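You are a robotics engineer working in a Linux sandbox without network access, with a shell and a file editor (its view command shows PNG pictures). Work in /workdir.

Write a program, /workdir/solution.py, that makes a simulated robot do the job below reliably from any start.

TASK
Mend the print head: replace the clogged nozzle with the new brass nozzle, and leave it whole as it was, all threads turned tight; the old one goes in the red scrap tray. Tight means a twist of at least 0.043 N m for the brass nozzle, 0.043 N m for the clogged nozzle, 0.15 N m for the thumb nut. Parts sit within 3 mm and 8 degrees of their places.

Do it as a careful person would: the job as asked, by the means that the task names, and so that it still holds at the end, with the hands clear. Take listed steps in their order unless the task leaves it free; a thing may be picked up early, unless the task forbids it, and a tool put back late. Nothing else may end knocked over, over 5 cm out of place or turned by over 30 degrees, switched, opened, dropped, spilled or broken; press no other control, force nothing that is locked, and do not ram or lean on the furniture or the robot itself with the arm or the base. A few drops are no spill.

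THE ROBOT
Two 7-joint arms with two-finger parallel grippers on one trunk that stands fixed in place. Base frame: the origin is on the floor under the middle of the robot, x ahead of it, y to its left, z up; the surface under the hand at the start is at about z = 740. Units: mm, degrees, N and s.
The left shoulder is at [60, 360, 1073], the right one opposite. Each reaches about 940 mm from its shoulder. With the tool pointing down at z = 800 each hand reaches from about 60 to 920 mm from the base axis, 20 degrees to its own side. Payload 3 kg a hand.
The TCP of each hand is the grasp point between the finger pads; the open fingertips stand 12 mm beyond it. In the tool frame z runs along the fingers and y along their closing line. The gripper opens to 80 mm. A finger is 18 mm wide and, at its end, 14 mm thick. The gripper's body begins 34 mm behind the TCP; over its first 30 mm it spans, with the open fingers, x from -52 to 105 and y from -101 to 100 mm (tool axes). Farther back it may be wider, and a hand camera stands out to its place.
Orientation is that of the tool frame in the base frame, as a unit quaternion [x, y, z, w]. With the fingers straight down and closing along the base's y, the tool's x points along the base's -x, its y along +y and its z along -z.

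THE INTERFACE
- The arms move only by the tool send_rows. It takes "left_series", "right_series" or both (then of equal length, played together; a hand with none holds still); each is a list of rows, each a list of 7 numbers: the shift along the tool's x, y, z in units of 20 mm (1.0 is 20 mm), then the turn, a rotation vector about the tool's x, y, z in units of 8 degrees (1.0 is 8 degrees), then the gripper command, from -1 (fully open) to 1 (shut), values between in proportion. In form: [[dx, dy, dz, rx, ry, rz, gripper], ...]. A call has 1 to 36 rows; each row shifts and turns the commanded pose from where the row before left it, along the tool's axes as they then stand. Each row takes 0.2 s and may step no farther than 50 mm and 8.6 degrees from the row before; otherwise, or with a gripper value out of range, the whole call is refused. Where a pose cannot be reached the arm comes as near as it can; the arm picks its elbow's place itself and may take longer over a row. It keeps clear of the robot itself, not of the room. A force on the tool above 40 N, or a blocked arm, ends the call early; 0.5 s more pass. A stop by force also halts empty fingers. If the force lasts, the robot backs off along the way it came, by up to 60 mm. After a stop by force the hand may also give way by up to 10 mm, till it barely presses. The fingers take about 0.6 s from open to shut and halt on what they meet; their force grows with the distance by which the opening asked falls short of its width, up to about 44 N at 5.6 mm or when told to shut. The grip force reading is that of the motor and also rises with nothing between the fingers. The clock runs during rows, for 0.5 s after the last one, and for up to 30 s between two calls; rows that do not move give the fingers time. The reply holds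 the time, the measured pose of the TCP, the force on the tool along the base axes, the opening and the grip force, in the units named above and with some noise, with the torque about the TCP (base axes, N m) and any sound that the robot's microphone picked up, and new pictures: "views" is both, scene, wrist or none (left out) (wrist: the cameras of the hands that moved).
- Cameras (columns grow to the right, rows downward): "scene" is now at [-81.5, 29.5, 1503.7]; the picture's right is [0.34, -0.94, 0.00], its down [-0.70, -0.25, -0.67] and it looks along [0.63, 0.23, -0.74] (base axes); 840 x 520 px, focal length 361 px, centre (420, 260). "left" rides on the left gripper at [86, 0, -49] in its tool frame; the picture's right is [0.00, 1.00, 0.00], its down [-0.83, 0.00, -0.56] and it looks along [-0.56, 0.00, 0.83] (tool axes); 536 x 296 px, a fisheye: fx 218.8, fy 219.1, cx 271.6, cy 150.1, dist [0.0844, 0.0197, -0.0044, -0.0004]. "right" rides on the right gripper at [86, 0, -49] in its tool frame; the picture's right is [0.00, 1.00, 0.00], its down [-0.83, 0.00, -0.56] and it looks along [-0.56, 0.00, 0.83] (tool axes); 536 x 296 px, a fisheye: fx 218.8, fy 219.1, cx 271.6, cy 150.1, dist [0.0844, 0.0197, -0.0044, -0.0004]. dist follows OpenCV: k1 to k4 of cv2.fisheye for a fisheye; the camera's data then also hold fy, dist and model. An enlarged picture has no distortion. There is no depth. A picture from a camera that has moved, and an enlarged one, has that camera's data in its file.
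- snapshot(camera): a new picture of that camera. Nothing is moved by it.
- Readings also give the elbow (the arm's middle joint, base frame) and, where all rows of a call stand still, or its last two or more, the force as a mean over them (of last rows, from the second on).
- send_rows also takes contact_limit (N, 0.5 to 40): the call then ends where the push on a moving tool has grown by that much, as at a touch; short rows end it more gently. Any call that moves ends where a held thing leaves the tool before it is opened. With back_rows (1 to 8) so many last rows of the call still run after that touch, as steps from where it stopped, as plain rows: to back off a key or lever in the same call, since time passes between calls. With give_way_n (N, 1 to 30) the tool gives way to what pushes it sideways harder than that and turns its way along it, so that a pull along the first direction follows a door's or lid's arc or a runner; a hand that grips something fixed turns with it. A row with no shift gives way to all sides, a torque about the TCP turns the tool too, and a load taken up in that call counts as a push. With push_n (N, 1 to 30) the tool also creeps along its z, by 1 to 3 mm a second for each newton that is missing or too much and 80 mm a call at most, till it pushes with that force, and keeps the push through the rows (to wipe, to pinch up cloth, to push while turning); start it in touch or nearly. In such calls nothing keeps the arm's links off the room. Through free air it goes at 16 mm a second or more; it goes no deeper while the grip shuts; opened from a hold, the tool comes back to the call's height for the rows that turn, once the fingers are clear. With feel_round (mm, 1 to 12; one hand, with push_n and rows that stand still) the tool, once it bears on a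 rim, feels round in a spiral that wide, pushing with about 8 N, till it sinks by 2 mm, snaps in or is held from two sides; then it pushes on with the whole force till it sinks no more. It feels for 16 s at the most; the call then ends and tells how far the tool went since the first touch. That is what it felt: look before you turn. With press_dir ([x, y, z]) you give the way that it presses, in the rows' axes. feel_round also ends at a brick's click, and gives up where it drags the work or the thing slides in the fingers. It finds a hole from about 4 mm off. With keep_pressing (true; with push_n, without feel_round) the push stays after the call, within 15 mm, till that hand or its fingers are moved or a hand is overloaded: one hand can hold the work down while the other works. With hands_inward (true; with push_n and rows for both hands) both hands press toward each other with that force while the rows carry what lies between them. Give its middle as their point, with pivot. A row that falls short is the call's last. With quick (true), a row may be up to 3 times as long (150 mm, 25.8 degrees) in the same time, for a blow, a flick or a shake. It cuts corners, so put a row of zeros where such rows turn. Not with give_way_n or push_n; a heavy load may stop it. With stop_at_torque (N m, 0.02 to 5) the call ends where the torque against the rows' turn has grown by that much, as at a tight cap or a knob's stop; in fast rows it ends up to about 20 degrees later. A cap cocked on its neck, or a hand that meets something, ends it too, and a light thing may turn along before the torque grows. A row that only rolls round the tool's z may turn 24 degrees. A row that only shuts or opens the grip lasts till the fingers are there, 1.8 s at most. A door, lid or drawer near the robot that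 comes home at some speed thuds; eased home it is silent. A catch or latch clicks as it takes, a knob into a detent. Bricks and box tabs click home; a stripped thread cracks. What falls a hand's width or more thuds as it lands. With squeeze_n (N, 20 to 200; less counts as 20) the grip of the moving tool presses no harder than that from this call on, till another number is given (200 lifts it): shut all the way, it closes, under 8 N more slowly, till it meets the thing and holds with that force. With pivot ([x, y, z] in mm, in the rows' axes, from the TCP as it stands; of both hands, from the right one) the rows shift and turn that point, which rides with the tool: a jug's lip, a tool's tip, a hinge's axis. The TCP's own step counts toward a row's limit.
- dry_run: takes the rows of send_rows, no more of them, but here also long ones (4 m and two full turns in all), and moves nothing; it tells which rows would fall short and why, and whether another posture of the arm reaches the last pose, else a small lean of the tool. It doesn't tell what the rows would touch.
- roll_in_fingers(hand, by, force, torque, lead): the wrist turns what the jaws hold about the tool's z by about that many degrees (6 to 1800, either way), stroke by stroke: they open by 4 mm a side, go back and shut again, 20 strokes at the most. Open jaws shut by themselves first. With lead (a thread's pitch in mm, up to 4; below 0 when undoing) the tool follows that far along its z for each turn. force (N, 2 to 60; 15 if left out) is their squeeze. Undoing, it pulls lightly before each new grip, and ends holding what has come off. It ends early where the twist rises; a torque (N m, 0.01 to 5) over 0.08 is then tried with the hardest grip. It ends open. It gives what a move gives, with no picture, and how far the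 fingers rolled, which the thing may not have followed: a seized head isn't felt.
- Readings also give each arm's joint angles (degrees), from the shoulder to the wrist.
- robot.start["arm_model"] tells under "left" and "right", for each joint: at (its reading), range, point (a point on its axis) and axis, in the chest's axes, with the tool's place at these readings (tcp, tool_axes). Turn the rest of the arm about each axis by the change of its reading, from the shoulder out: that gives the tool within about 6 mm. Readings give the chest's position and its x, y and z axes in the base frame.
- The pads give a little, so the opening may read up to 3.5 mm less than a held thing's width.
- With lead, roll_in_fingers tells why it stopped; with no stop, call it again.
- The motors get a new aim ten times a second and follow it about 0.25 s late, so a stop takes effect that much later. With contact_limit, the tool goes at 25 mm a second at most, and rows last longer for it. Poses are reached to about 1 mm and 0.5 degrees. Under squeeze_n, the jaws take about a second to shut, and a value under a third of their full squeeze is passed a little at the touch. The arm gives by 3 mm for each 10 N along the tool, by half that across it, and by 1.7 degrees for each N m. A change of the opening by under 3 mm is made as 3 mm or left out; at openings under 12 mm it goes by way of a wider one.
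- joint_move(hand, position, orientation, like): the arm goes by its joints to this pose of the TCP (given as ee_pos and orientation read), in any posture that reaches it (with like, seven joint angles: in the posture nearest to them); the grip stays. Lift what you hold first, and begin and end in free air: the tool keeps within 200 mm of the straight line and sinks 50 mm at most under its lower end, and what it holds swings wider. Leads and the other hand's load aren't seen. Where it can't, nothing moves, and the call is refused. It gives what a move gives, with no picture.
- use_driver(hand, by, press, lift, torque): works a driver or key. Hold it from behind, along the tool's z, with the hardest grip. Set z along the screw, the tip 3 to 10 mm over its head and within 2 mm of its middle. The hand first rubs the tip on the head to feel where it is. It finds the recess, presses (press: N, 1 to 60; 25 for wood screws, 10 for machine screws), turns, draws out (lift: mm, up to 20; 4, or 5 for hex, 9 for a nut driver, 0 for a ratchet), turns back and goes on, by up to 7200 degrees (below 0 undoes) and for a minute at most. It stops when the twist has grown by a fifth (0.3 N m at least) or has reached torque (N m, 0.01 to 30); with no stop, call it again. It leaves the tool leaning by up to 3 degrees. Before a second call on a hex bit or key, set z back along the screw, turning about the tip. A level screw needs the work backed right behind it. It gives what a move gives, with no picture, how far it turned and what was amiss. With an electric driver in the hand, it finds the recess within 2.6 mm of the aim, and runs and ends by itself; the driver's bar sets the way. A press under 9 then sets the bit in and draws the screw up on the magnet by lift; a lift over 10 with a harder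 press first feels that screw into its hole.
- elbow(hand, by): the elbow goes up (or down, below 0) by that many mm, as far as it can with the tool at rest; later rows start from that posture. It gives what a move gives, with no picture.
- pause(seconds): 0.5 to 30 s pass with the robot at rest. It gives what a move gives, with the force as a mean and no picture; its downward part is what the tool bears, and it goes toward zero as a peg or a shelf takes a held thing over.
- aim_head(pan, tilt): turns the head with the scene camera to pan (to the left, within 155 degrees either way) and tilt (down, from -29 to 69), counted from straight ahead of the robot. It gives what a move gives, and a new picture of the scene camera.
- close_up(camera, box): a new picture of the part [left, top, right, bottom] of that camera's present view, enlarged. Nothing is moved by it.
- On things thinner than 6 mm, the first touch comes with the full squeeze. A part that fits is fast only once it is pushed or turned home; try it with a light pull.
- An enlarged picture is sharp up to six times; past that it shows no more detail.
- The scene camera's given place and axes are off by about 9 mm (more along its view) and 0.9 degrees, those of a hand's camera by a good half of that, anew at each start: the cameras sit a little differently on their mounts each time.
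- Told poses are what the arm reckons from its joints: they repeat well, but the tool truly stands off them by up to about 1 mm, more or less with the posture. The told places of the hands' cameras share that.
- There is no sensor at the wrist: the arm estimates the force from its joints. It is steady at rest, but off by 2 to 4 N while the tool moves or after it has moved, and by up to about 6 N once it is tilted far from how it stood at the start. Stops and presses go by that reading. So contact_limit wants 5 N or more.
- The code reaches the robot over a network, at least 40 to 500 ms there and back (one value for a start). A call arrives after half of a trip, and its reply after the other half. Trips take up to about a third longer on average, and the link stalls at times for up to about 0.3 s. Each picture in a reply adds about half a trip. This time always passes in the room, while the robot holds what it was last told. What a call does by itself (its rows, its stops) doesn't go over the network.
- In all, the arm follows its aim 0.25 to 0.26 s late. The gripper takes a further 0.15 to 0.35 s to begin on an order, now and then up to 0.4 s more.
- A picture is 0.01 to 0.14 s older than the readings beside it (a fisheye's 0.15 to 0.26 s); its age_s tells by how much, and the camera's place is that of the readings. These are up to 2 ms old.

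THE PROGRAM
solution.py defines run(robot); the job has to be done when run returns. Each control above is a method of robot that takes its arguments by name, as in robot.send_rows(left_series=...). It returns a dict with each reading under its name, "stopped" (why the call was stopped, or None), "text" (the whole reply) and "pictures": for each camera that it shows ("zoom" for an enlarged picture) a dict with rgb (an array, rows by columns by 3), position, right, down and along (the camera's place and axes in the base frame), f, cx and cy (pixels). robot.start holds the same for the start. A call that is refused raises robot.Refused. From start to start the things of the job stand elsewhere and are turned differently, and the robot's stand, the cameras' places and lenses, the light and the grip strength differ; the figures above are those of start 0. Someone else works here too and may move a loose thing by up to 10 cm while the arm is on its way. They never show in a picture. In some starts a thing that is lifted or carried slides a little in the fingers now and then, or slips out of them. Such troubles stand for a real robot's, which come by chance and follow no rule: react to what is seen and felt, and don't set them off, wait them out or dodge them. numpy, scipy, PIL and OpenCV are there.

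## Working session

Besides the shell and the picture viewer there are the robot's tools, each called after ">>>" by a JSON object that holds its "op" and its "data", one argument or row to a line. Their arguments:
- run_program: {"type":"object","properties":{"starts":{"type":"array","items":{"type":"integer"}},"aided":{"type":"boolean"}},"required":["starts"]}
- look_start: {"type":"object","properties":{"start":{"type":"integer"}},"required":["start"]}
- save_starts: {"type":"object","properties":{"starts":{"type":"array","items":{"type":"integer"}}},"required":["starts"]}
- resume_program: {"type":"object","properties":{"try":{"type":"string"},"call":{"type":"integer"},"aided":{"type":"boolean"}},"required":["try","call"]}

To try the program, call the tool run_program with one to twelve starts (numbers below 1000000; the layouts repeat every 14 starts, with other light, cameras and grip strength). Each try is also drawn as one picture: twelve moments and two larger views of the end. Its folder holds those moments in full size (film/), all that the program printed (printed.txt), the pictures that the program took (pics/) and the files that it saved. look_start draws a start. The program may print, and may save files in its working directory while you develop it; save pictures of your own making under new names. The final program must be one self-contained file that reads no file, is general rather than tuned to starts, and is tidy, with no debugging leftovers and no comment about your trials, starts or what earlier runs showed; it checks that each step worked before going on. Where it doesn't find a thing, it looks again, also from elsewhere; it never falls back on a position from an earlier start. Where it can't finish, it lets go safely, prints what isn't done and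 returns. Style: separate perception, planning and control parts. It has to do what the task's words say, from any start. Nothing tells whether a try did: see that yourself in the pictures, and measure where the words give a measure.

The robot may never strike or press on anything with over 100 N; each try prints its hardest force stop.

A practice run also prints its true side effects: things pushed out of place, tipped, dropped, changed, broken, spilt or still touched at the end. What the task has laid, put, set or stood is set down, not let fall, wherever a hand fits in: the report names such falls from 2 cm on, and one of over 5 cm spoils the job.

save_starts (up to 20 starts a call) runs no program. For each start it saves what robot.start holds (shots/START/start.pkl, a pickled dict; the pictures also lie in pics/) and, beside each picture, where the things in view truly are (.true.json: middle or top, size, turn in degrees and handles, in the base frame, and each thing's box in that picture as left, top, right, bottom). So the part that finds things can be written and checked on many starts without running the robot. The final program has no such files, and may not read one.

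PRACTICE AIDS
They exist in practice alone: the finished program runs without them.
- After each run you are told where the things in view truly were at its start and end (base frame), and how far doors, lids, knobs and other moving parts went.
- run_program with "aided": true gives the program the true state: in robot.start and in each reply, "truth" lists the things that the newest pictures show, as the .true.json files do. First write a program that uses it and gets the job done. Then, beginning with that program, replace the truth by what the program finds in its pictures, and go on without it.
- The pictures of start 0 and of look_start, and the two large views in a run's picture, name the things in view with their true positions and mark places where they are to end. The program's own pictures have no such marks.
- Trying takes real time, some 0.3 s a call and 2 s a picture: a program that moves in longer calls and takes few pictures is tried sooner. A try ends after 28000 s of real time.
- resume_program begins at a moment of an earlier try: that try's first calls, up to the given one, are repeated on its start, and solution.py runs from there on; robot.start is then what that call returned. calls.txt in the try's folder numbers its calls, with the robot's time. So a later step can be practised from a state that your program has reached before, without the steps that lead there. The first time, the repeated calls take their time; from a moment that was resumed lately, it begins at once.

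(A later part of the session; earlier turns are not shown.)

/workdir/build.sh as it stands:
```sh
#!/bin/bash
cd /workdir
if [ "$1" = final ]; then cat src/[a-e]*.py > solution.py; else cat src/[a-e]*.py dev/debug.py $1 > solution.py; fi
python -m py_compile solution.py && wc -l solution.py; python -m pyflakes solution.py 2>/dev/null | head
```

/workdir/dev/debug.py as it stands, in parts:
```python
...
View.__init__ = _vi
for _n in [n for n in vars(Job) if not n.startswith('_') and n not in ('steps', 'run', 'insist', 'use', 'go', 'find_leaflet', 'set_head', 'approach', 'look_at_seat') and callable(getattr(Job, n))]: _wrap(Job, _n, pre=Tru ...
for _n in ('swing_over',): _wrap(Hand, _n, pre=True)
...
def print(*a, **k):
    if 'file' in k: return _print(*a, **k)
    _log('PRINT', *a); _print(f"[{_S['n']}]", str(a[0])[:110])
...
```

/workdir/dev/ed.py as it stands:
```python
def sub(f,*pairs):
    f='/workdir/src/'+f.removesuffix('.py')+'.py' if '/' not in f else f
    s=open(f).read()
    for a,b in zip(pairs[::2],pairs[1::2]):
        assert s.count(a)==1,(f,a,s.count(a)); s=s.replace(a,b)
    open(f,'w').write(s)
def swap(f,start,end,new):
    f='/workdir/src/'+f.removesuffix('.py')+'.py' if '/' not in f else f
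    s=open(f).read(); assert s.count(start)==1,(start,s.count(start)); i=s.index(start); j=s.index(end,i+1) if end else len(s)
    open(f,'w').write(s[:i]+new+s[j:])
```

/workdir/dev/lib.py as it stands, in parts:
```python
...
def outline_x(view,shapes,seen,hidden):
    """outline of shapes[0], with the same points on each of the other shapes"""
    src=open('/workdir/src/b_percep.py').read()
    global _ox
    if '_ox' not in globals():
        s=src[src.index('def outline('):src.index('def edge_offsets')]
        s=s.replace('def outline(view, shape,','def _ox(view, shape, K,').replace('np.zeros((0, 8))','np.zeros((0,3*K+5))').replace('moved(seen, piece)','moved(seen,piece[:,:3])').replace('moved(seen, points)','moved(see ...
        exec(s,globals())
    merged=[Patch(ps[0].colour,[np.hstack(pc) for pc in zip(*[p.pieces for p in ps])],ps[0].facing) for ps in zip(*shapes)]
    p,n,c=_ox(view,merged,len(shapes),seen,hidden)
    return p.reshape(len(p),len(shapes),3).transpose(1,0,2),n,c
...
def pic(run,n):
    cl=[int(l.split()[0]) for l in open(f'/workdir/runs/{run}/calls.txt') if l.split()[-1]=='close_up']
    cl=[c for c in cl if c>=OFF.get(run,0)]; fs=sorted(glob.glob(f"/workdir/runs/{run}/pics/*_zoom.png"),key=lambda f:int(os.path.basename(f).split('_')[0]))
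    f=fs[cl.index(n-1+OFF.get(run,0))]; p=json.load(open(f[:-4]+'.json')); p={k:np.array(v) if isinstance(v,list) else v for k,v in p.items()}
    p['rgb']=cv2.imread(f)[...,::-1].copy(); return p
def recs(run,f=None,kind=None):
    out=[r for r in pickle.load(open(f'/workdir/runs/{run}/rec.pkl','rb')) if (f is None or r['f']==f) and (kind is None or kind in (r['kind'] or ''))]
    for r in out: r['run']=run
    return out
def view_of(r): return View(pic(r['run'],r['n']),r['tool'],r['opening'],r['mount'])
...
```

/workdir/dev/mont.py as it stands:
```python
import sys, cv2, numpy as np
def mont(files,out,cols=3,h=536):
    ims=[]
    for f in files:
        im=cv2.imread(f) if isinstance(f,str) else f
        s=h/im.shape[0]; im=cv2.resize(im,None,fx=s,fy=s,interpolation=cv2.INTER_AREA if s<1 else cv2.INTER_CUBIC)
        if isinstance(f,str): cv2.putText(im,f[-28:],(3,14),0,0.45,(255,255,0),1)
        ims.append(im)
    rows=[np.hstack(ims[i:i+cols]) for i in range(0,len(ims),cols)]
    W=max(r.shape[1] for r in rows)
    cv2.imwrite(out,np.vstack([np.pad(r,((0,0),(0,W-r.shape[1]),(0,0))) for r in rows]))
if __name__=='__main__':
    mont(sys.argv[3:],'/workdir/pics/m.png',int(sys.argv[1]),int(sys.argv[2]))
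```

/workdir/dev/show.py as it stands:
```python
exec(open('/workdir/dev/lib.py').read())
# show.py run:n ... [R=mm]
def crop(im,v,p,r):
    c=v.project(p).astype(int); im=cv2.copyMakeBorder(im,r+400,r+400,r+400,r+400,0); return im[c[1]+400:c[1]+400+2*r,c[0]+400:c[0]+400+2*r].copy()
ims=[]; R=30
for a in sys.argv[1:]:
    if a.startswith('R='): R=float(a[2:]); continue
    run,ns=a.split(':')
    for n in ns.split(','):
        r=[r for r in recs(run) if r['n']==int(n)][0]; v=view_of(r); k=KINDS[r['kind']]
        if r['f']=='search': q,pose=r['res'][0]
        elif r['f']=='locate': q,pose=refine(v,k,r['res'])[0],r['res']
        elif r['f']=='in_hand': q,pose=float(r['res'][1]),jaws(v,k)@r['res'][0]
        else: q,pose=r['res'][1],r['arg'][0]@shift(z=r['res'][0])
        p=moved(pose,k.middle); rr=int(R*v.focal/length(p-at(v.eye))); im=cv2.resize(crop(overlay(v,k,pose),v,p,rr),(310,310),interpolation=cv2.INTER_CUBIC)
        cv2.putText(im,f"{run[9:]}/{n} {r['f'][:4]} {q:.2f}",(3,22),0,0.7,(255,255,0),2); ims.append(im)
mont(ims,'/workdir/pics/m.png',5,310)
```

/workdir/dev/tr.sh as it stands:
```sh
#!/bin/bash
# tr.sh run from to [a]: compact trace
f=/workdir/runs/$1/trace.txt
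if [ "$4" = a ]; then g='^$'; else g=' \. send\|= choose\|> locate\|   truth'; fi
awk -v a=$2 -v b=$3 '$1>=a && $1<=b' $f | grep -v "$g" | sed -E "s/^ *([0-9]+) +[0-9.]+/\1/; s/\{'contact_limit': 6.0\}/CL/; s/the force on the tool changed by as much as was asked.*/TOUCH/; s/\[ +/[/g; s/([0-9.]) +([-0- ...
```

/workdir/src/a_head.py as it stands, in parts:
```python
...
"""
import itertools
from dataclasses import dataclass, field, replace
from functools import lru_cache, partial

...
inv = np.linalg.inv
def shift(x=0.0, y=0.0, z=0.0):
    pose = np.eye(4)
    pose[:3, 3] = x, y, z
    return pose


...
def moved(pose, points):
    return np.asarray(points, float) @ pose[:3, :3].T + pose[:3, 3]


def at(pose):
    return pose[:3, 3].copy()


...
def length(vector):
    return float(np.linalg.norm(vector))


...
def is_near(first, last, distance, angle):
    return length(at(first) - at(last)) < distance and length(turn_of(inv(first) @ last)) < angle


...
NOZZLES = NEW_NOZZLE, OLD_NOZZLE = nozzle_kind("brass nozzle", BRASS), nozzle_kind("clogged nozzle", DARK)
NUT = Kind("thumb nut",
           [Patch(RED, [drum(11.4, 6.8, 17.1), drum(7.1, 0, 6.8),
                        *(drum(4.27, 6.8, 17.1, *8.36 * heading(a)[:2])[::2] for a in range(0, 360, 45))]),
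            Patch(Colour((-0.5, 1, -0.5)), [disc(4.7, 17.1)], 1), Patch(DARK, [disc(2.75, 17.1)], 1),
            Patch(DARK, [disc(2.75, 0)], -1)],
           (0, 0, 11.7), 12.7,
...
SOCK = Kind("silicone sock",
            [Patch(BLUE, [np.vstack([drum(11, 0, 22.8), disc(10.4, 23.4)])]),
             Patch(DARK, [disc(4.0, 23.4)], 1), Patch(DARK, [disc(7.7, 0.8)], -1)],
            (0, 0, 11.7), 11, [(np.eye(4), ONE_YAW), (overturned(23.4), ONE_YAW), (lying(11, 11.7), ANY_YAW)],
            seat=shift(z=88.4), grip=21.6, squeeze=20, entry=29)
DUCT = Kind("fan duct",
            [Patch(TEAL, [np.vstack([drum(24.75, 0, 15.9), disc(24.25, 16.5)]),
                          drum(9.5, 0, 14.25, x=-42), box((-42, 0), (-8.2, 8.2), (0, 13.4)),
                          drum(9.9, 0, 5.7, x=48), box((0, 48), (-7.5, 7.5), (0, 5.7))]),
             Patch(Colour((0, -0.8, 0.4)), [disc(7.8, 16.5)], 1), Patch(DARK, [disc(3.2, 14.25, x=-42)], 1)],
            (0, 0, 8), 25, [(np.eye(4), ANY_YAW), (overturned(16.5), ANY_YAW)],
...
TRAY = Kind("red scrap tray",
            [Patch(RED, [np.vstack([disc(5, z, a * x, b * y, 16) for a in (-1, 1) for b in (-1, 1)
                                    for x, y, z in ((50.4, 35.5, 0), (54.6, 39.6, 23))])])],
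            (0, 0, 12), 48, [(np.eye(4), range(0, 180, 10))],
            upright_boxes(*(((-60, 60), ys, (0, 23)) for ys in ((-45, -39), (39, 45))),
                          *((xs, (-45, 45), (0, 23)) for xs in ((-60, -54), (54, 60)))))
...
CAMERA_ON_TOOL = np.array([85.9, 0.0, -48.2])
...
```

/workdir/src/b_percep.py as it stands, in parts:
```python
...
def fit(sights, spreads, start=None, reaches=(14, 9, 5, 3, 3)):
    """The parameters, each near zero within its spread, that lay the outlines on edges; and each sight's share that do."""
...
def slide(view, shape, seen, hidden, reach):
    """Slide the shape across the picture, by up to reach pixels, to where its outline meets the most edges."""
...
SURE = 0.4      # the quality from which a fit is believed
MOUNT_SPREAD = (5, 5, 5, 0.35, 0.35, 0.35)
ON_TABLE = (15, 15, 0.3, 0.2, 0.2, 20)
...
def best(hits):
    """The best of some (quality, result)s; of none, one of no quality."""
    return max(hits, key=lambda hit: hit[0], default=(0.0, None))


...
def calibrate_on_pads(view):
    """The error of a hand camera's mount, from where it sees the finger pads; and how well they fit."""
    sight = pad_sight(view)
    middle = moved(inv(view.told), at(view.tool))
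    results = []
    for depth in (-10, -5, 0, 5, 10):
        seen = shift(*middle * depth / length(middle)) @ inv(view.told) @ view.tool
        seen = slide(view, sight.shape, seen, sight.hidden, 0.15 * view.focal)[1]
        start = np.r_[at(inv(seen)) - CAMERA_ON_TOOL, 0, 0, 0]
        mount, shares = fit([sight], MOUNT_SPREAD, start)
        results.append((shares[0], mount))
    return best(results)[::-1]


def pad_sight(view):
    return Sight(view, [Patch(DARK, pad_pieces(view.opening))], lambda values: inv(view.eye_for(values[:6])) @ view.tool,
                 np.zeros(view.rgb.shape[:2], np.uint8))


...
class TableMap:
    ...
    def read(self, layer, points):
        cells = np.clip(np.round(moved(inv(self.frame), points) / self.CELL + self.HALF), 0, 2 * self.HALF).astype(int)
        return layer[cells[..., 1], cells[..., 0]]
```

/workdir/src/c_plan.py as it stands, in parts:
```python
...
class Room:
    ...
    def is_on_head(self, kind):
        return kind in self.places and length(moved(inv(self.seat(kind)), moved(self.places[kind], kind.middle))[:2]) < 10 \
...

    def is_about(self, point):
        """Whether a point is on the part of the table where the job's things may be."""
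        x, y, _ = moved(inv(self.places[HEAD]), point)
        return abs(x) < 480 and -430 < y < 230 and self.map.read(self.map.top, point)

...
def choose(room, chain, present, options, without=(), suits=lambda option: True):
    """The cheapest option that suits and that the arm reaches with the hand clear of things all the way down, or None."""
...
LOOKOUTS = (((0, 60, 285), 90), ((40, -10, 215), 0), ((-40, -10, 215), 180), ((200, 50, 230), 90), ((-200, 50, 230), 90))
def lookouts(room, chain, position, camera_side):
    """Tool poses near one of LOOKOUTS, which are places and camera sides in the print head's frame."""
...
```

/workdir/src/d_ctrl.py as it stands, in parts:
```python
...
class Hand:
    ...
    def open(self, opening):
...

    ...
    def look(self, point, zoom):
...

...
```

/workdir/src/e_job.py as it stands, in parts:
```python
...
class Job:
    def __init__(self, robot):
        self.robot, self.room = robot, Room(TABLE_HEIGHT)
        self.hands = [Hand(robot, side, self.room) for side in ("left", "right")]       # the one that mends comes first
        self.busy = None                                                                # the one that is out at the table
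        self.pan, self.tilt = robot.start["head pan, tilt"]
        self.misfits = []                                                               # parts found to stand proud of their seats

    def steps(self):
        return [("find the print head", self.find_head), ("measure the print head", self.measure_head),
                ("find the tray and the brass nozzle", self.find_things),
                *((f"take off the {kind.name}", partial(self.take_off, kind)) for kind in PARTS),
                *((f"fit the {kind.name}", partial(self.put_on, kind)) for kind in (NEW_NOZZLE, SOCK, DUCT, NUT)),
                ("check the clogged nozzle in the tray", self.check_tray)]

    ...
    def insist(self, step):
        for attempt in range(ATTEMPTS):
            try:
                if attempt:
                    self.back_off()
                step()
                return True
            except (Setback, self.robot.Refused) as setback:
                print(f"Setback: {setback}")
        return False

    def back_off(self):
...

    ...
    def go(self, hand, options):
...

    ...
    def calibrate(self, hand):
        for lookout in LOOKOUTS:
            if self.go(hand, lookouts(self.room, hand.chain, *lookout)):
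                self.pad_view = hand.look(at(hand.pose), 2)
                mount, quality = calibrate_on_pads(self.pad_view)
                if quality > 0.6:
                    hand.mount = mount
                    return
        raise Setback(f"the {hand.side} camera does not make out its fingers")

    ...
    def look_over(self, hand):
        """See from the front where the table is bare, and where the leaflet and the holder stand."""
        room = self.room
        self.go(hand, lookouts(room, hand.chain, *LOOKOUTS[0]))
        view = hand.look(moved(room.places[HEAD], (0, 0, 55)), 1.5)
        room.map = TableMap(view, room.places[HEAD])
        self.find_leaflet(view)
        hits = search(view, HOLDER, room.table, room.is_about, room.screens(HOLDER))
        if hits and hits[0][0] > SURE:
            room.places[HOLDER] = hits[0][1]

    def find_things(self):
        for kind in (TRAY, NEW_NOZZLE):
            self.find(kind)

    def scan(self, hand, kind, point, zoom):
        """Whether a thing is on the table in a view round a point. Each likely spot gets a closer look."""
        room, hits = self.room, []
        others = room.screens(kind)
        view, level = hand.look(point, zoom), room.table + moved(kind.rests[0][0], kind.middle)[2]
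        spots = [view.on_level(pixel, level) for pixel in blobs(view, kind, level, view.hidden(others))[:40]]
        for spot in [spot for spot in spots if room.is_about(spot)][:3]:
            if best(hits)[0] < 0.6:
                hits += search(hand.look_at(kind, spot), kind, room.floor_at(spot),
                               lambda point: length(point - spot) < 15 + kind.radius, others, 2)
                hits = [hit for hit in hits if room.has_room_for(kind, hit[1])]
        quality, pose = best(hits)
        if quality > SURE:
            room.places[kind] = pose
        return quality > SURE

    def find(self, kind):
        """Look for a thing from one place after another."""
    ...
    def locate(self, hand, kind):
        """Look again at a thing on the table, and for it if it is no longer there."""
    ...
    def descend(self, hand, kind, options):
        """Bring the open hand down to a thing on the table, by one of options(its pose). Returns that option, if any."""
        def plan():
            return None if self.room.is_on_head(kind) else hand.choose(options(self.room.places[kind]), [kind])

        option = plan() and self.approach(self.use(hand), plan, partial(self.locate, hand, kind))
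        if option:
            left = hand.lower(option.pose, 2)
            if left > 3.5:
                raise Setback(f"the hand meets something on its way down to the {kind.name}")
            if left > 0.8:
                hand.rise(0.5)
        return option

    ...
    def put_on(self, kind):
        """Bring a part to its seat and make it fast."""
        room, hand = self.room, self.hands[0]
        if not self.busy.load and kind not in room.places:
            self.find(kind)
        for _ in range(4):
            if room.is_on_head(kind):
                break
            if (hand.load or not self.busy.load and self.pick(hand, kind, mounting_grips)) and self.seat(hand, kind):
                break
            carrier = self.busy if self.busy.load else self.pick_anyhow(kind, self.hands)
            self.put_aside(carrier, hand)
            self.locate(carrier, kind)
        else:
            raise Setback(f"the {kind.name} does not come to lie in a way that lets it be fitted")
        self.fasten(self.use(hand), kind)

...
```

View /workdir/pics/m.png

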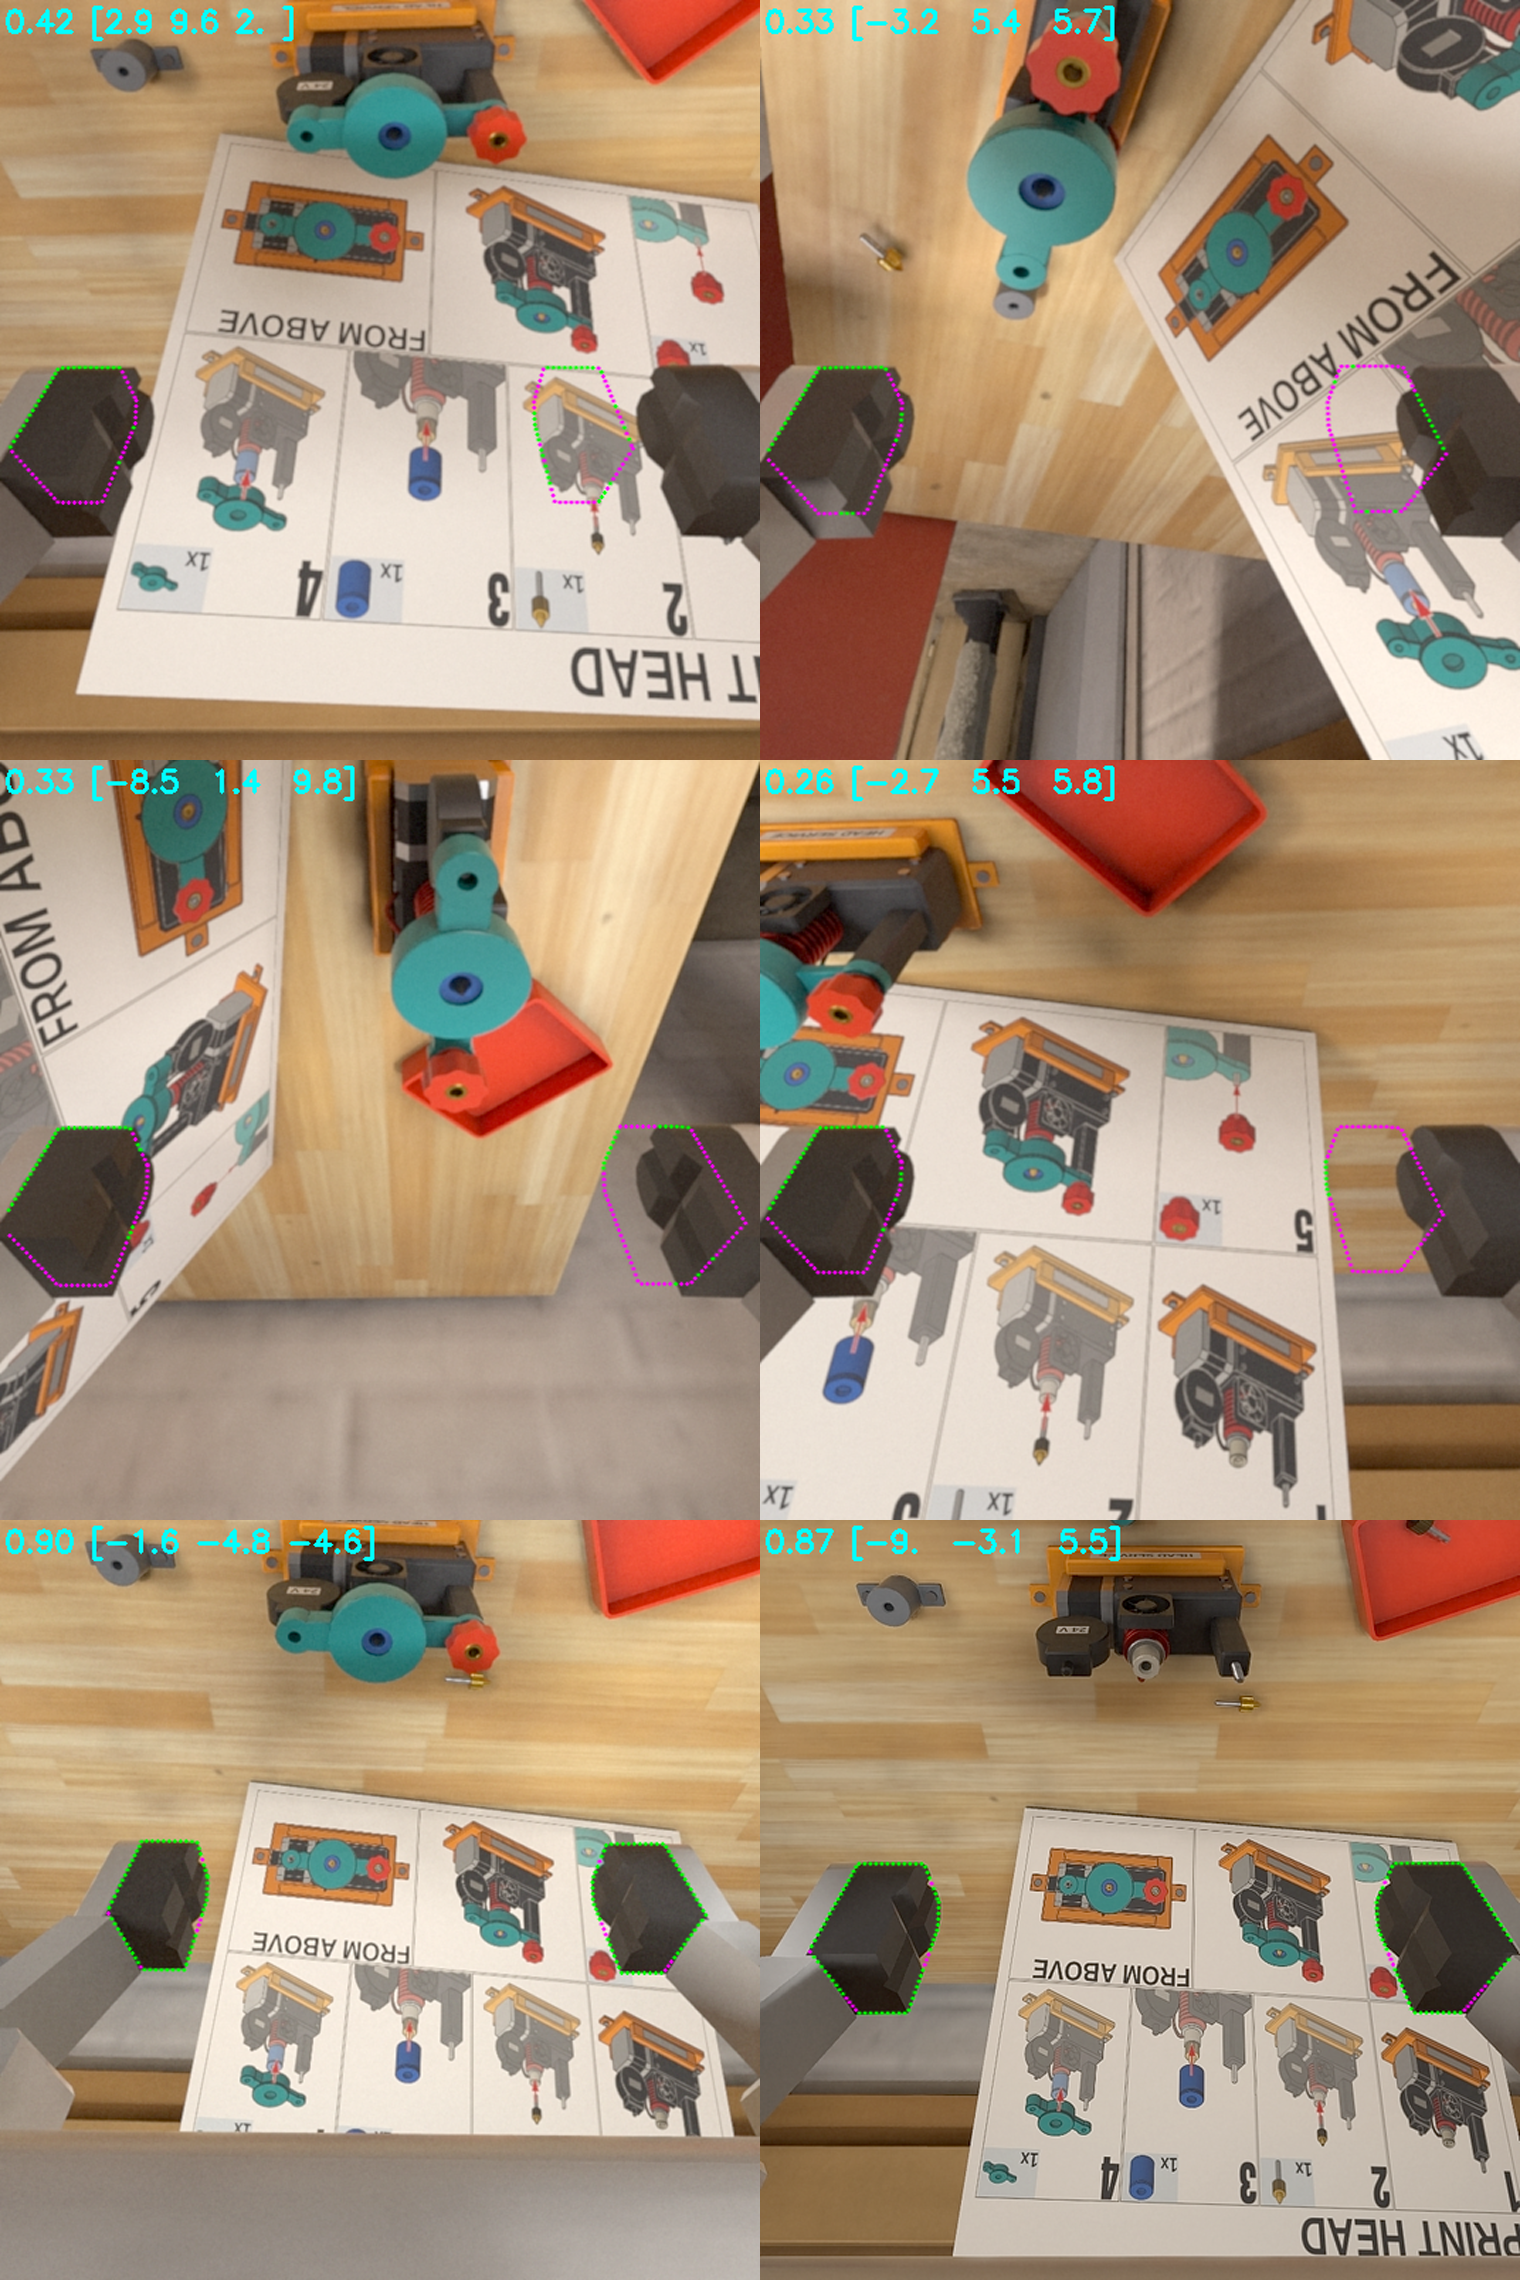

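```bash
cd /workdir && cat > dev/pads2.py <<'EOF'
exec(open('/workdir/dev/lib.py').read())
def cal(view,depths):
    sight = pad_sight(view)
    middle = moved(inv(view.told), at(view.tool))
    results = []
    for depth in depths:
        seen = shift(*middle * depth / length(middle)) @ inv(view.told) @ view.tool
        seen = slide(view, sight.shape, seen, sight.hidden, 0.15 * view.focal)[1]
        start = np.r_[at(inv(seen)) - CAMERA_ON_TOOL, 0, 0, 0]
        mount, shares = fit([sight], MOUNT_SPREAD, start)
        results.append((shares[0], mount))
    return best(results)[::-1]
ax=np.array([-0.562,0,0.827])
for r in recs('032_start55','calibrate_on_pads')[:5]:
    v=view_of(r); p=pic(r['run'],r['n']); m,q=cal(v,range(-30,31,5)); print(m,q,'along',m[:3]@ax,'told',moved(inv(r['tool']),p['position']),p['f'],v.size)
A=[]
for run in sorted(os.path.basename(r) for r in glob.glob('/workdir/runs/0[23][2346]_*')):
    try:
        for r in recs(run,'calibrate_on_pads'):
            if r['res'][1]>0.6: A.append(r['res'][0][:3])
    except Exception: pass
A=np.array(A); print(len(A),np.sort(A@ax).round(0),A[:,1].std(),(A@np.array([.827,0,.562])).std())
EOF
python dev/pads2.py; cat runs/032_start55/pics/000_right.json | head -30; W=190 dev/tr.sh 032_start54 288 301 a; python dev/show.py 032_start54:242,264,289,296,307 R=45
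```

```text
[-13.15  -1.87  12.94  -0.04   0.07   0.08] 0.8092105263157895 along 18.091708285717903 told [ 87.04   0.54 -48.1 ] 350.3 [536 536]
[-13.18  -1.97  12.88  -0.     0.02  -0.06] 0.756578947368421 along 18.059515759121606 told [ 86.45  -0.3  -47.98] 350.3 [536 536]
[-13.08  -1.75  13.01  -0.07   0.06   0.15] 0.8223684210526315 along 18.1115561993785 told [ 85.53   0.26 -48.1 ] 350.3 [536 536]
[-13.06  -1.84  12.95  -0.06   0.05   0.13] 0.803921568627451 along 18.05161342940068 told [ 86.92   0.21 -48.05] 350.3 [536 536]
[-13.17  -1.92  12.81   0.01   0.08   0.04] 0.8289473684210527 along 17.99195339986791 told [ 86.42   0.35 -48.4 ] 350.3 [536 536]
36 [-10.  -9.  -8.  -8.  -7.  -7.  -6.  -6.  -5.  -4.  -4.  -3.  -3.  -2.  -2.  -1.  -0.   0.   0.   2.   2.   2.   3.   4.   4.   4.   4.   5.   5.   7.  10.  12.  12.  13.  13.
  13.] 3.833647569220636 2.805698858853629
{"position": [463.0, -170.6, 1134.7], "right": [-0.0015, 1.0, 0.0016], "down": [0.8269, 0.0003, 0.5623], "along": [0.5623, 0.0023, -0.8269], "f": 218.8, "cx": 271.6, "cy": 150.1, "fy": 219.1, "dist": [0.0844, 0.0197, -0.0044, -0.0004], "model": "fisheye", "age_s": 0.226}288   = search pic289 brass 740.67  -> ((0.50 [655.6 19.5 747.2]z[-100 -6 0]y-171) (0.11 [608.5 27.7 747.2]z[92 -40 0]y-45) (0.00 [607.2 21.6 747.2]z[99 -14 0]y-6))
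288      truth [638.0, 19.0, 746.0] yaw 90.0 tilt 90 mine [637.1 18.3 747.2] tilt 90.0
288     located [655.6 19.5 747.2]z[-100 -6 0]y-171 truth [638.0, 19.0, 746.0] 90.0 90
288  > pick right brass mounting_grips
288   > descend right brass .
288    = choose right (brass) -> <c0.3 [630.4 17.9 755.6] s-176 l-10 w27 q[31,44,3,101,-16,28,43]>
288    = choose right (brass) -> <c0.3 [630.4 17.9 755.6] s-176 l-10 w27 q[31,44,3,101,-16,28,43]>
289    . send r 3  [631.2 17.2 787.7] s-176 l-10 w 27.4 F [1.3 -0.7 0.1]
290    . send r 1  [629.9 18.5 787.8] s-176 l-10 w 27.4 F [2. -0.5 0.4]
291    . send r 1  [630.7 18.1 788.] s-176 l-10 w 27.4 F [1.3 -0.6 0.6]
292    . send r 1  [630.9 17.7 786.9] s-177 l-10 w 27.4 F [1.5 -0.2 0.8]
293    . send r 1  [630.8 18.1 788.] s-176 l-10 w 27.4 F [1.3 -0.8 0.5]
294    . send r 2  [630.8 18.1 787.9] s-176 l-10 w 27.4 F [1.3 -0.9 0.6]
294    > locate right brass
295     = search pic296 brass 740.67  -> ((0.46 [656.3 20. 747.2]z[-100 -7 0]y9) (0.10 [651.3 1.6 747.2]z[-73 69 0]y135) (0.09 [610.1 29.1 747.1]z[90 -43 0]y155))
295        truth [638.0, 19.0, 746.0] yaw 90.0 tilt 90 mine [637.8 18.7 747.2] tilt 90.0
295       located [656.3 18.4 747.1]z[-100 0    0]y-178 truth [638.0, 19.0, 746.0] 90.0 90
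295    = choose right (brass) -> <c0.2 [631.1 18.4 755.6] s-180 l-10 w27 q[31,44,3,100,-16,28,47]>
296    . send r 1  [630.1 18.5 787.1] s180 l-10 w 27.4 F [0.9 -1. 0.7]
297    . send r 1  [631.4 18.2 788.] s-180 l-10 w 27.4 F [0.8 -1.1 0.6]
298     . send r 7 CL [630.7 18.9 760.8] s-180 l-10 w 27.4 F [0.9 -0.3 -1.]
299     . send r 5 CL [631.3 18.5 759.7] s-180 l-10 w 27.4 F [0.5 0. -0.7]   TOUCH
300     . send r 4 CL [631.3 18.5 759.6] s180 l-10 w 27.4 F [1. -0.1 -0.6]   TOUCH
300    = lower right [631.1 18.4 755.6]z[17 0 -98]y-180 2 -> 3.95
300   ! descend Setback('the hand meets something on its way down to the brass nozzle')
300  ! pick Setback('the hand meets something on its way down to the brass nozzle')
300 ! put_on Setback('the hand meets something on its way down to the brass nozzle')
300 PRINT Setback: the hand meets something on its way down to the brass nozzle
300 > back_off
301  . send r 6  [630.8 18.1 794.4] s180 l-10 w 27.4 F [2.5 -2.8 -1.2]
301 > put_on brass
301  > pick right brass mounting_grips
301   > descend right brass .
301    = choose right (brass) -> <c0.2 [631.1 18.4 755.6] s-180 l-10 w27 q[34,44,0,100,-12,28,44]>
301    = choose right (brass) -> <c0.2 [631.1 18.4 755.6] s-180 l-10 w27 q[34,44,0,100,-12,28,44]>
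```

View /workdir/pics/m.png

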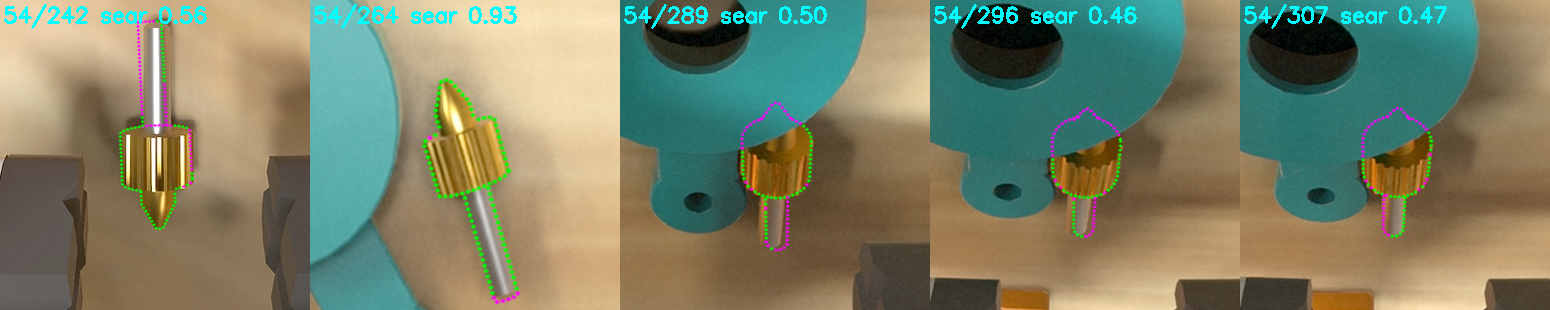

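```bash
cd /workdir && grep -n "duct" runs/032_start54/trace.txt | grep -i "truth\|located\|set_down" | head -5; awk '$1>=120 && $1<=135' runs/032_start54/trace.txt | grep "lower" | cut -c1-150; cat > /tmp/e.py <<'EOF'
exec(open('/workdir/dev/ed.py').read())
sub('b_percep','for depth in (-10, -5, 0, 5, 10):','for depth in range(-30, 31, 5):','MOUNT_SPREAD = (5, 5, 5,','MOUNT_SPREAD = (7, 5, 7,')
sub('a_head','import itertools\n','import itertools\nfrom contextlib import suppress\n')
sub('c_plan','''    def is_about(self, point):''','''    def loose(self):
        """The things on the table that can be moved, the tray first."""
        return [kind for kind in (TRAY, DUCT, SOCK, NUT, *NOZZLES) if kind in self.places and (kind is TRAY or not self.is_on_head(kind))]

    def is_about(self, point):''')
sub('e_job','hand.look(at(hand.pose), 2)','hand.look(at(hand.pose), 1.8)',
'''        self.misfits = []                                                               # parts found to stand proud of their seats
''','''        self.misfits = []                                                               # parts found to stand proud of their seats
        self.blocked = []                                                               # tool poses that the hand could not get down to
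''',
'''                    self.back_off()
''','''                    self.back_off()
                    self.take_stock()
''',
'''    def scan(self, hand, kind, point, zoom):''','''    def recall(self, *kinds):
        """Look for those of the things that have been lost."""
        for kind in kinds:
            if kind not in self.room.places and self.busy.load is not kind:
                self.find(kind)

    def take_stock(self):
        """See whether the loose things are still where they were; one that has been moved may be in the way."""
        if self.room.loose() and self.go(self.busy, lookouts(self.room, self.busy.chain, *LOOKOUTS[0])):
            for kind in self.room.loose():
                with suppress(Setback):
                    self.locate(self.busy, kind)

    def scan(self, hand, kind, point, zoom):''',
'''        def plan():
            return None if self.room.is_on_head(kind) else hand.choose(options(self.room.places[kind]), [kind])
''','''        def untried(option):
            return not any(is_near(option.pose, pose, 5, 20) for pose in self.blocked)

        def plan():
            return None if self.room.is_on_head(kind) else hand.choose(options(self.room.places[kind]), [kind], suits=untried)
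''',
'''            if left > 3.5:
                raise''','''            if left > 3.5:
                self.blocked.append(option.pose)
                raise''',
'''        room = self.room
        if not self.busy.load and kind not in room.places:
            self.find(kind)
        if room.is_on_head(kind):''','''        self.recall(kind)
        if self.room.is_on_head(kind):''',
'''        room, hand = self.room, self.hands[0]
        if not self.busy.load and kind not in room.places:
            self.find(kind)
''','''        room, hand = self.room, self.hands[0]
        self.recall(kind)
''',
'''        room = self.room
        for _ in range(3):
            if not self.busy.load:
                if room.is_in_tray''','''        room = self.room
        self.recall(TRAY, OLD_NOZZLE)
        for _ in range(3):
            if not self.busy.load:
                if room.is_in_tray''',
'''        room = self.room
        if not self.busy.load:
            self.go(self.busy, lookouts(room, self.busy.chain, moved(''','''        room = self.room
        self.recall(TRAY)
        if not self.busy.load:
            self.go(self.busy, lookouts(room, self.busy.chain, moved(''',
'''        for kind in (TRAY, NEW_NOZZLE):
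            self.find(kind)
''','''        self.recall(TRAY, NEW_NOZZLE)
''')
EOF
python /tmp/e.py && python - <<'EOF'
import re
s=open('/workdir/src/e_job.py').read()
s=s.replace('''    def find_things(self):
        self.recall(TRAY, NEW_NOZZLE)

''','').replace('self.find_things)','partial(self.recall, TRAY, NEW_NOZZLE))')
open('/workdir/src/e_job.py','w').write(s)
EOF
sed -i "s/'approach', 'look_at_seat')/'approach', 'look_at_seat', 'recall')/" dev/debug.py
python dev/mkres.py 032_start54 dump_300_setback.pkl 'job.steps = (lambda s: lambda: s)(job.steps()[7:]); job.blocked.append(job.busy.pose @ shift(z=4)); job.back_off(); job.take_stock(); job.run()' && ./build.sh dev/res.py && echo '{"025_start9":224,"027_start9":224,"028_start9":224,"029_start9":224,"030_start9":224,"031_start9":224,"033_start54":300}' > dev/off.json
```

```text
 120  315.0    = lower right [ 649.9 -170.1  759.5]z[   0    1 -100]y-163 4 -> 0.60 
 126  327.2    = lower right [730.1 -50.3 854.2]z[   0    0 -100]y-90 1.50 -> 0.13 
1854 solution.py
```

>>> {"op": "resume_program", "data": {
  "try": "032_start54",
  "call": 300,
  "aided": true
}}

```text
start 54: the program ran to its end; ended at 1255 s after 415 calls; force stops 0; side effects: none; picture: runs/033_start54/film.png
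truly, at the start (base frame, mm): fan duct middle [730.0, -47.0, 846.0], turned -90.0 degrees; brass nozzle middle [819.0, 24.0, 746.0], turned -93.0 degrees; thumb nut middle [730.0, -2.0, 852.0], turned -90.0 degrees; red scrap tray top [692.0, 146.0, 744.0], turned -67.0 degrees; red scrap tray middle [692.0, 146.0, 751.0], turned -67.0 degrees
truly, at the end (base frame, mm): fan duct middle [602.0, -97.0, 748.0], turned -179.0 degrees; brass nozzle middle [639.0, -76.0, 747.0], turned 90.0 degrees; silicone sock middle [650.0, -270.0, 752.0], turned -120.0 degrees; thumb nut middle [651.0, -169.0, 748.0], turned -72.0 degrees; red scrap tray top [693.0, 146.0, 744.0], turned -67.0 degrees
[49] Setback: the hand meets something on its way down to the brass nozzle
[96] Setback: the hand meets something on its way down to the brass nozzle
[149] Setback: the hand meets something on its way down to the brass nozzle
[303] Setback: the brass nozzle is not to be seen
[350] Setback: the hand meets something on its way down to the brass nozzle
[408] Setback: the hand meets something on its way down to the brass nozzle
[415] Not done: fit the brass nozzle; fit the silicone sock; fit the fan duct; fit the thumb nut; check the clogged 
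calls 415 time 1255.2 cpu 135
```

```bash
cd /workdir && W=180 dev/tr.sh 033_start54 0 150 | grep -v "descend\|> scan\|= scan\|= pick"; W=180 dev/tr.sh 032_start54 126 175 | grep -v "descend\|> scan\|= scan\|= pick" | head -30
```

```text
0 > back_off
1 > take_stock
5   = search pic6 tray 740.67  -> ((0.50 [693. 145.7 740.6]z[0 0 100]y113) (0.50 [693. 145.7 740.6]z[0 0 100]y113) (0.39 [673.4 153.7 740.7]z[0 0 100]y-157) (0.27 [681. 174.1 740.7
5     located [693. 145.8 740.6]z[0 0 100]y113 truth [693.0, 146.0, 751.0] -67.0 0
6   = search pic7 duct 740.67  -> ()
6   > find duct
10    = on_seat pic11 duct [730.1 -50.3 838.7]z[0 0 100]y90 -> (0.54 0.00)
12     = search pic13 duct 740.67 <lambda> .. 2 -> ((0.57 [597.9 3.7 757.3]z[0 0 -100]y0) (0.57 [597.9 3.8 740.8]z[0 0 100]y-0) (0.57 [597.9 3.8 740.8]z[0 0 100]y-0) (0.56 [597.9 3
13     = search pic14 duct 740.67 <lambda> .. 2 -> ((0.54 [598. 3.8 740.7]z[0 0 100]y-0) (0.53 [598. 3.8 740.7]z[0 0 100]y-0) (0.50 [597.9 3.6 757.3]z[0 0 -100]y-2) (0.49 [598.2 4.
13     located [597.9 3.7 757.3]z[0 0 -100]y0 truth [600.0, 4.0, 748.0] 179.0 0
14     located [650.2 -269.7 741.]z[0 0 100]y60 truth [650.0, -270.0, 752.0] -120.0 0
15     located [652. -169.3 739.8]z[0 0 100]y153 truth [651.0, -169.0, 748.0] -72.0 0
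16     located [657. 17.8 747.1]z[-100 3    0]y-177 truth [638.0, 19.0, 746.0] 90.0 90
17     located [689.6 142.9 751.2]z[-48 -88 0]y-115 truth [680.0, 127.0, 751.0] -28.0 90
17 > put_on brass
17  > pick right brass mounting_grips
17  > pick_anyhow brass (right left)
17   > pick right brass any_grips
17   > pick left brass any_grips
17   > pick right brass tight_grips
24        located [656.3 17.6 747.1]z[-100 3    0]y-176 truth [638.0, 19.0, 746.0] 90.0 90
28     = lower right [624.1 -10.5 754.3]z[0 0 -100]y165 2 -> 0.23
30  > put_aside right right
30   > set_down right plan
34    = in_hand pic35 brass [-23.8 5.5 7.9]z[97 -23 0]y-8 -> ([-23.8 5.5 7.9]z[97 -23 0]y-8 False)
39    = lower right [630.1 -90.3 753.4]z[0 0 -100]y180 4 -> 1.37
41   = set_down  -> True
42   = search pic43 brass 740.67  -> ((0.66 [656.5 -79.3 747.2]z[-100 0    0]y-176) (0.00 [607.8 -79.9 747.2]z[100 2   0]y2) (0.00 [607.6 -80.3 747.2]z[100 3   0]y70))
42     located [656.5 -79.3 747.2]z[-100 0    0]y-176 truth [638.0, -79.0, 746.0] 90.0 90
42  > pick right brass mounting_grips
46     = search pic47 brass 740.67  -> ((0.68 [656.3 -79.8 747.2]z[-100 0    0]y180) (0.33 [651.1 -95.6 747.2]z[-72 69 0]y119) (0.21 [607.9 -74.2 747.2]z[97 -23 0]y179))
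46       located [656.3 -79.8 747.2]z[-100 0    0]y180 truth [638.0, -79.0, 746.0] 90.0 90
49    = lower right [631.4 -79.8 755.]z[9 0 -100]y-180 2 -> 3.99
49  ! pick Setback('the hand meets something on its way down to the brass nozzle')
49 ! put_on Setback('the hand meets something on its way down to the brass nozzle')
49 PRINT Setback: the hand meets something on its way down to the brass nozzle
49 > back_off
50 > take_stock
55   = search pic56 tray 740.67  -> ((0.50 [692.7 145.6 740.7]z[0 0 100]y113) (0.50 [692.7 145.6 740.7]z[0 0 100]y113) (0.41 [673. 153.6 740.7]z[0 0 100]y-157) (0.27 [679.2 177.8 7
55     located [692.7 145.7 740.6]z[0 0 100]y113 truth [693.0, 146.0, 751.0] -67.0 0
56   = search pic57 duct 740.67  -> ()
56   > find duct
59    = on_seat pic60 duct [730.1 -50.3 838.7]z[0 0 100]y90 -> (3.99 0.00)
61     = search pic62 duct 740.67 <lambda> .. 2 -> ((0.61 [597.6 -98.1 740.6]z[0 0 100]y0) (0.61 [597.6 -98.1 740.6]z[0 0 100]y0) (0.55 [597.7 -98.1 757.]z[0 0 -100]y180) (0.55 [59
61     located [597.6 -98.1 740.6]z[0 0 100]y0 truth [600.0, -98.0, 748.0] 180.0 0
62     located [650. -269.9 740.9]z[0 0 100]y57 truth [650.0, -270.0, 752.0] -120.0 0
63     located [651.7 -169.5 739.8]z[0 0 100]y153 truth [651.0, -169.0, 748.0] -72.0 0
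64     located [657.1 -79.6 747.2]z[-100 1    0]y180 truth [638.0, -79.0, 746.0] 90.0 90
65     located [689.5 142.9 751.2]z[-48 -88 0]y-115 truth [680.0, 127.0, 751.0] -28.0 90
65 > put_on brass
65  > pick right brass mounting_grips
65  > pick_anyhow brass (right left)
65   > pick right brass any_grips
65   > pick left brass any_grips
65   > pick right brass tight_grips
71        located [656.8 -79.7 747.2]z[-100 1    0]y177 truth [638.0, -79.0, 746.0] 90.0 90
73     = lower right [629.7 -109.5 754.3]z[0 0 -100]y175 2 -> -0.17
75  > put_aside right right
75   > set_down right plan
79    = in_hand pic80 brass [-24.5 1.7 7.1]z[100 -7 0]y131 -> ([-24.5 1.7 7.1]z[100 -7 0]y131 False)
85    = lower right [630. -10.3 752.8]z[0 0 -100]y180 4 -> 1.63
87   = set_down  -> True
88   = search pic89 brass 740.67  -> ((0.54 [655.3 -2.2 747.2]z[-100 -8 0]y-172) (0.10 [608.2 5.5 747.2]z[92 -39 0]y156) (0.00 [606.4 -5.6 747.2]z[100 6   0]y-175))
88     located [655.3 -2.2 747.2]z[-100 -8 0]y-172 truth [637.0, -4.0, 746.0] 90.0 90
88  > pick right brass mounting_grips
92     = search pic93 brass 740.67  -> ((0.48 [655.7 -1.7 747.2]z[-100 -8 0]y-1) (0.11 [609.2 6.5 747.1]z[91 -42 0]y160) (0.00 [606.9 -2.3 747.2]z[100 -8 0]y-159))
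92       located [655.9 -3.5 747.1]z[-100 -1 0]y-176 truth [637.0, -4.0, 746.0] 90.0 90
96    = lower right [630.7 -3.7 755.6]z[17 0 -98]y-180 2 -> 4.05
96  ! pick Setback('the hand meets something on its way down to the brass nozzle')
96 ! put_on Setback('the hand meets something on its way down to the brass nozzle')
96 PRINT Setback: the hand meets something on its way down to the brass nozzle
96 > back_off
97 > take_stock
103   = search pic104 tray 740.67  -> ((0.50 [693.1 145.8 740.6]z[0 0 100]y113) (0.50 [693.1 145.8 740.6]z[0 0 100]y113) (0.41 [673.5 153.7 740.7]z[0 0 100]y-157) (0.22 [684.4 166.
103     located [693.1 145.8 740.6]z[0 0 100]y113 truth [693.0, 146.0, 751.0] -67.0 0
104   = search pic105 duct 740.67  -> ()
104   > find duct
107    = on_seat pic108 duct [730.1 -50.3 838.7]z[0 0 100]y90 -> (0.66 0.00)
109     = search pic110 duct 740.67 <lambda> .. 2 -> ((0.74 [597.3 -17.9 757.1]z[0 0 -100]y0) (0.73 [597.3 -17.9 757.1]z[0 0 -100]y0) (0.72 [597.2 -17.8 740.6]z[0 0 100]y-0) (0.72 
109     located [597.3 -17.9 757.1]z[0 0 -100]y0 truth [600.0, -18.0, 748.0] -180.0 0
110     located [650.3 -269.4 740.9]z[0 0 100]y55 truth [650.0, -270.0, 752.0] -120.0 0
111     located [652. -169. 739.8]z[0 0 100]y153 truth [651.0, -169.0, 748.0] -72.0 0
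112     located [656.4 -2.4 747.1]z[-100 2    0]y-179 truth [637.0, -2.0, 747.0] 90.0 90
113     located [689.7 143.3 751.2]z[-48 -88 0]y-116 truth [680.0, 127.0, 751.0] -28.0 90
113 > put_on brass
113  > pick right brass mounting_grips
113  > pick_anyhow brass (right left)
113   > pick right brass any_grips
113   > pick left brass any_grips
113   > pick right brass tight_grips
117      = search pic118 brass 740.67  -> ((0.70 [656.1 -3. 747.2]z[-100 0    0]y-14) (0.56 [607.2 -2.2 747.2]z[100 -3 0]y132) (0.56 [607.2 -2.3 747.2]z[100 -2 0]y10))
117        located [656.1 -3. 747.1]z[-100 0    0]y-177 truth [637.0, -2.0, 747.0] 90.0 90
123     = lower right [626.4 -32.3 754.3]z[0 0 -100]y170 2 -> -0.17
125  > put_aside right right
125   > set_down right plan
130    = in_hand pic131 brass [-24.8 4.2 7.1]z[99 -17 1]y175 -> ([-24.8 4.2 7.1]z[99 -17 1]y175 False)
132    = lower right [629.4 -90.3 752.8]z[0 0 -100]y180 4 -> 1.87
134   = set_down  -> True
135   = search pic136 brass 740.67  -> ((0.61 [654. -84.1 747.2]z[-100 0    0]y-173) (0.58 [654. -84.1 747.1]z[-100 0    0]y-173) (0.13 [607. -74.5 747.2]z[93 -37 0]y153))
135     located [654. -84.1 747.2]z[-100 0    0]y-173 truth [636.0, -83.0, 746.0] 90.0 90
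135  > pick right brass mounting_grips
142     = search pic143 brass 740.67  -> ((0.47 [653.8 -84.2 747.2]z[-100 0    0]y-179) (0.09 [607.4 -74.2 747.2]z[93 -37 0]y-26) (0.07 [606. -91.5 747.2]z[96 27 0]y20))
142       located [653.9 -84.2 747.2]z[-100 0    0]y-175 truth [636.0, -83.0, 746.0] 90.0 90
149    = lower right [628.7 -84.1 755.6]z[17 0 -98]y180 2 -> 4.15
149  ! pick Setback('the hand meets something on its way down to the brass nozzle')
149 ! put_on Setback('the hand meets something on its way down to the brass nozzle')
149 PRINT Setback: the hand meets something on its way down to the brass nozzle
149 > back_off
150 > take_stock
126    = lower right [730.1 -50.3 854.2]z[0 0 -100]y-90 1.50 -> 0.13
130   = in_hand pic131 duct [-0.5 0. 15.3]z[0 0 -100]y-180 -> ([-0.5 -0.1 15.3]z[0 0 -100]y-180 True)
130  > put_aside right
130   > set_down right plan
133    = in_hand pic134 duct [-0.5 -0.1 15.3]z[0 0 -100]y-180 -> ([-0.5 -0.4 15.3]z[0 0 -100]y-180 True)
139    = lower right [629.5 -90.2 754.5]z[0 0 -100]y-150 4 -> 1.60
141   = set_down  -> True
141 > take_off sock
141  > pull_off right sock
141   > hover_over_seat right sock
143   = hover_over_seat  -> <c0.2 [730.1 -50.3 850.7] s-135 l-0 w34 q[24,46,2,77,-1,56,-19]>
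143   > reach_down right sock <c0.2 [730.1 -50.3 850.7] s-135 l-0 w34 q[24,46,2,77,-1,56,-19]>
145    = lower right [730.1 -50.3 850.7]z[0 0 -100]y-135 1.50 -> -0.57
149   = in_hand pic150 sock [-0.1 0. 21.9]z[0 0 -100]y135 -> ([-0.1 -0.2 21.9]z[0 0 -100]y135 True)
149  > put_aside right
149   > set_down right plan
152    = in_hand pic153 sock [-0.1 -0.2 21.9]z[0 0 -100]y135 -> ([-0.1 -0.1 21.9]z[0 0 -100]y135 True)
154    = lower right [649.9 -270.2 761.1]z[0 0 -100]y-165 4 -> 1.80
156   = set_down  -> True
156 > take_off clogged
156  > pull_off right clogged
156   > hover_over_seat right clogged
159   = hover_over_seat  -> <c0.2 [730.1 -50.3 856.] s-165 l-0 w25 q[24,46,1,77,-1,57,10]>
159   > reach_down right clogged <c0.2 [730.1 -50.3 856.] s-165 l-0 w25 q[24,46,1,77,-1,57,10]>
164    = lower right [730.1 -50.3 856.]z[0 0 -100]y-165 1.50 -> 0.33
170   . roll r 0 {'by': -360, 'lead': -0.8, 'force': 26} [730.1 -50.1 856.4] s-15 l-0 w 19.8 F [0.7 -0.5 -0.2] [11 50 20 77 -18 56 -131]  {'fingers rolled': -360.0, 'strokes': 3}
```

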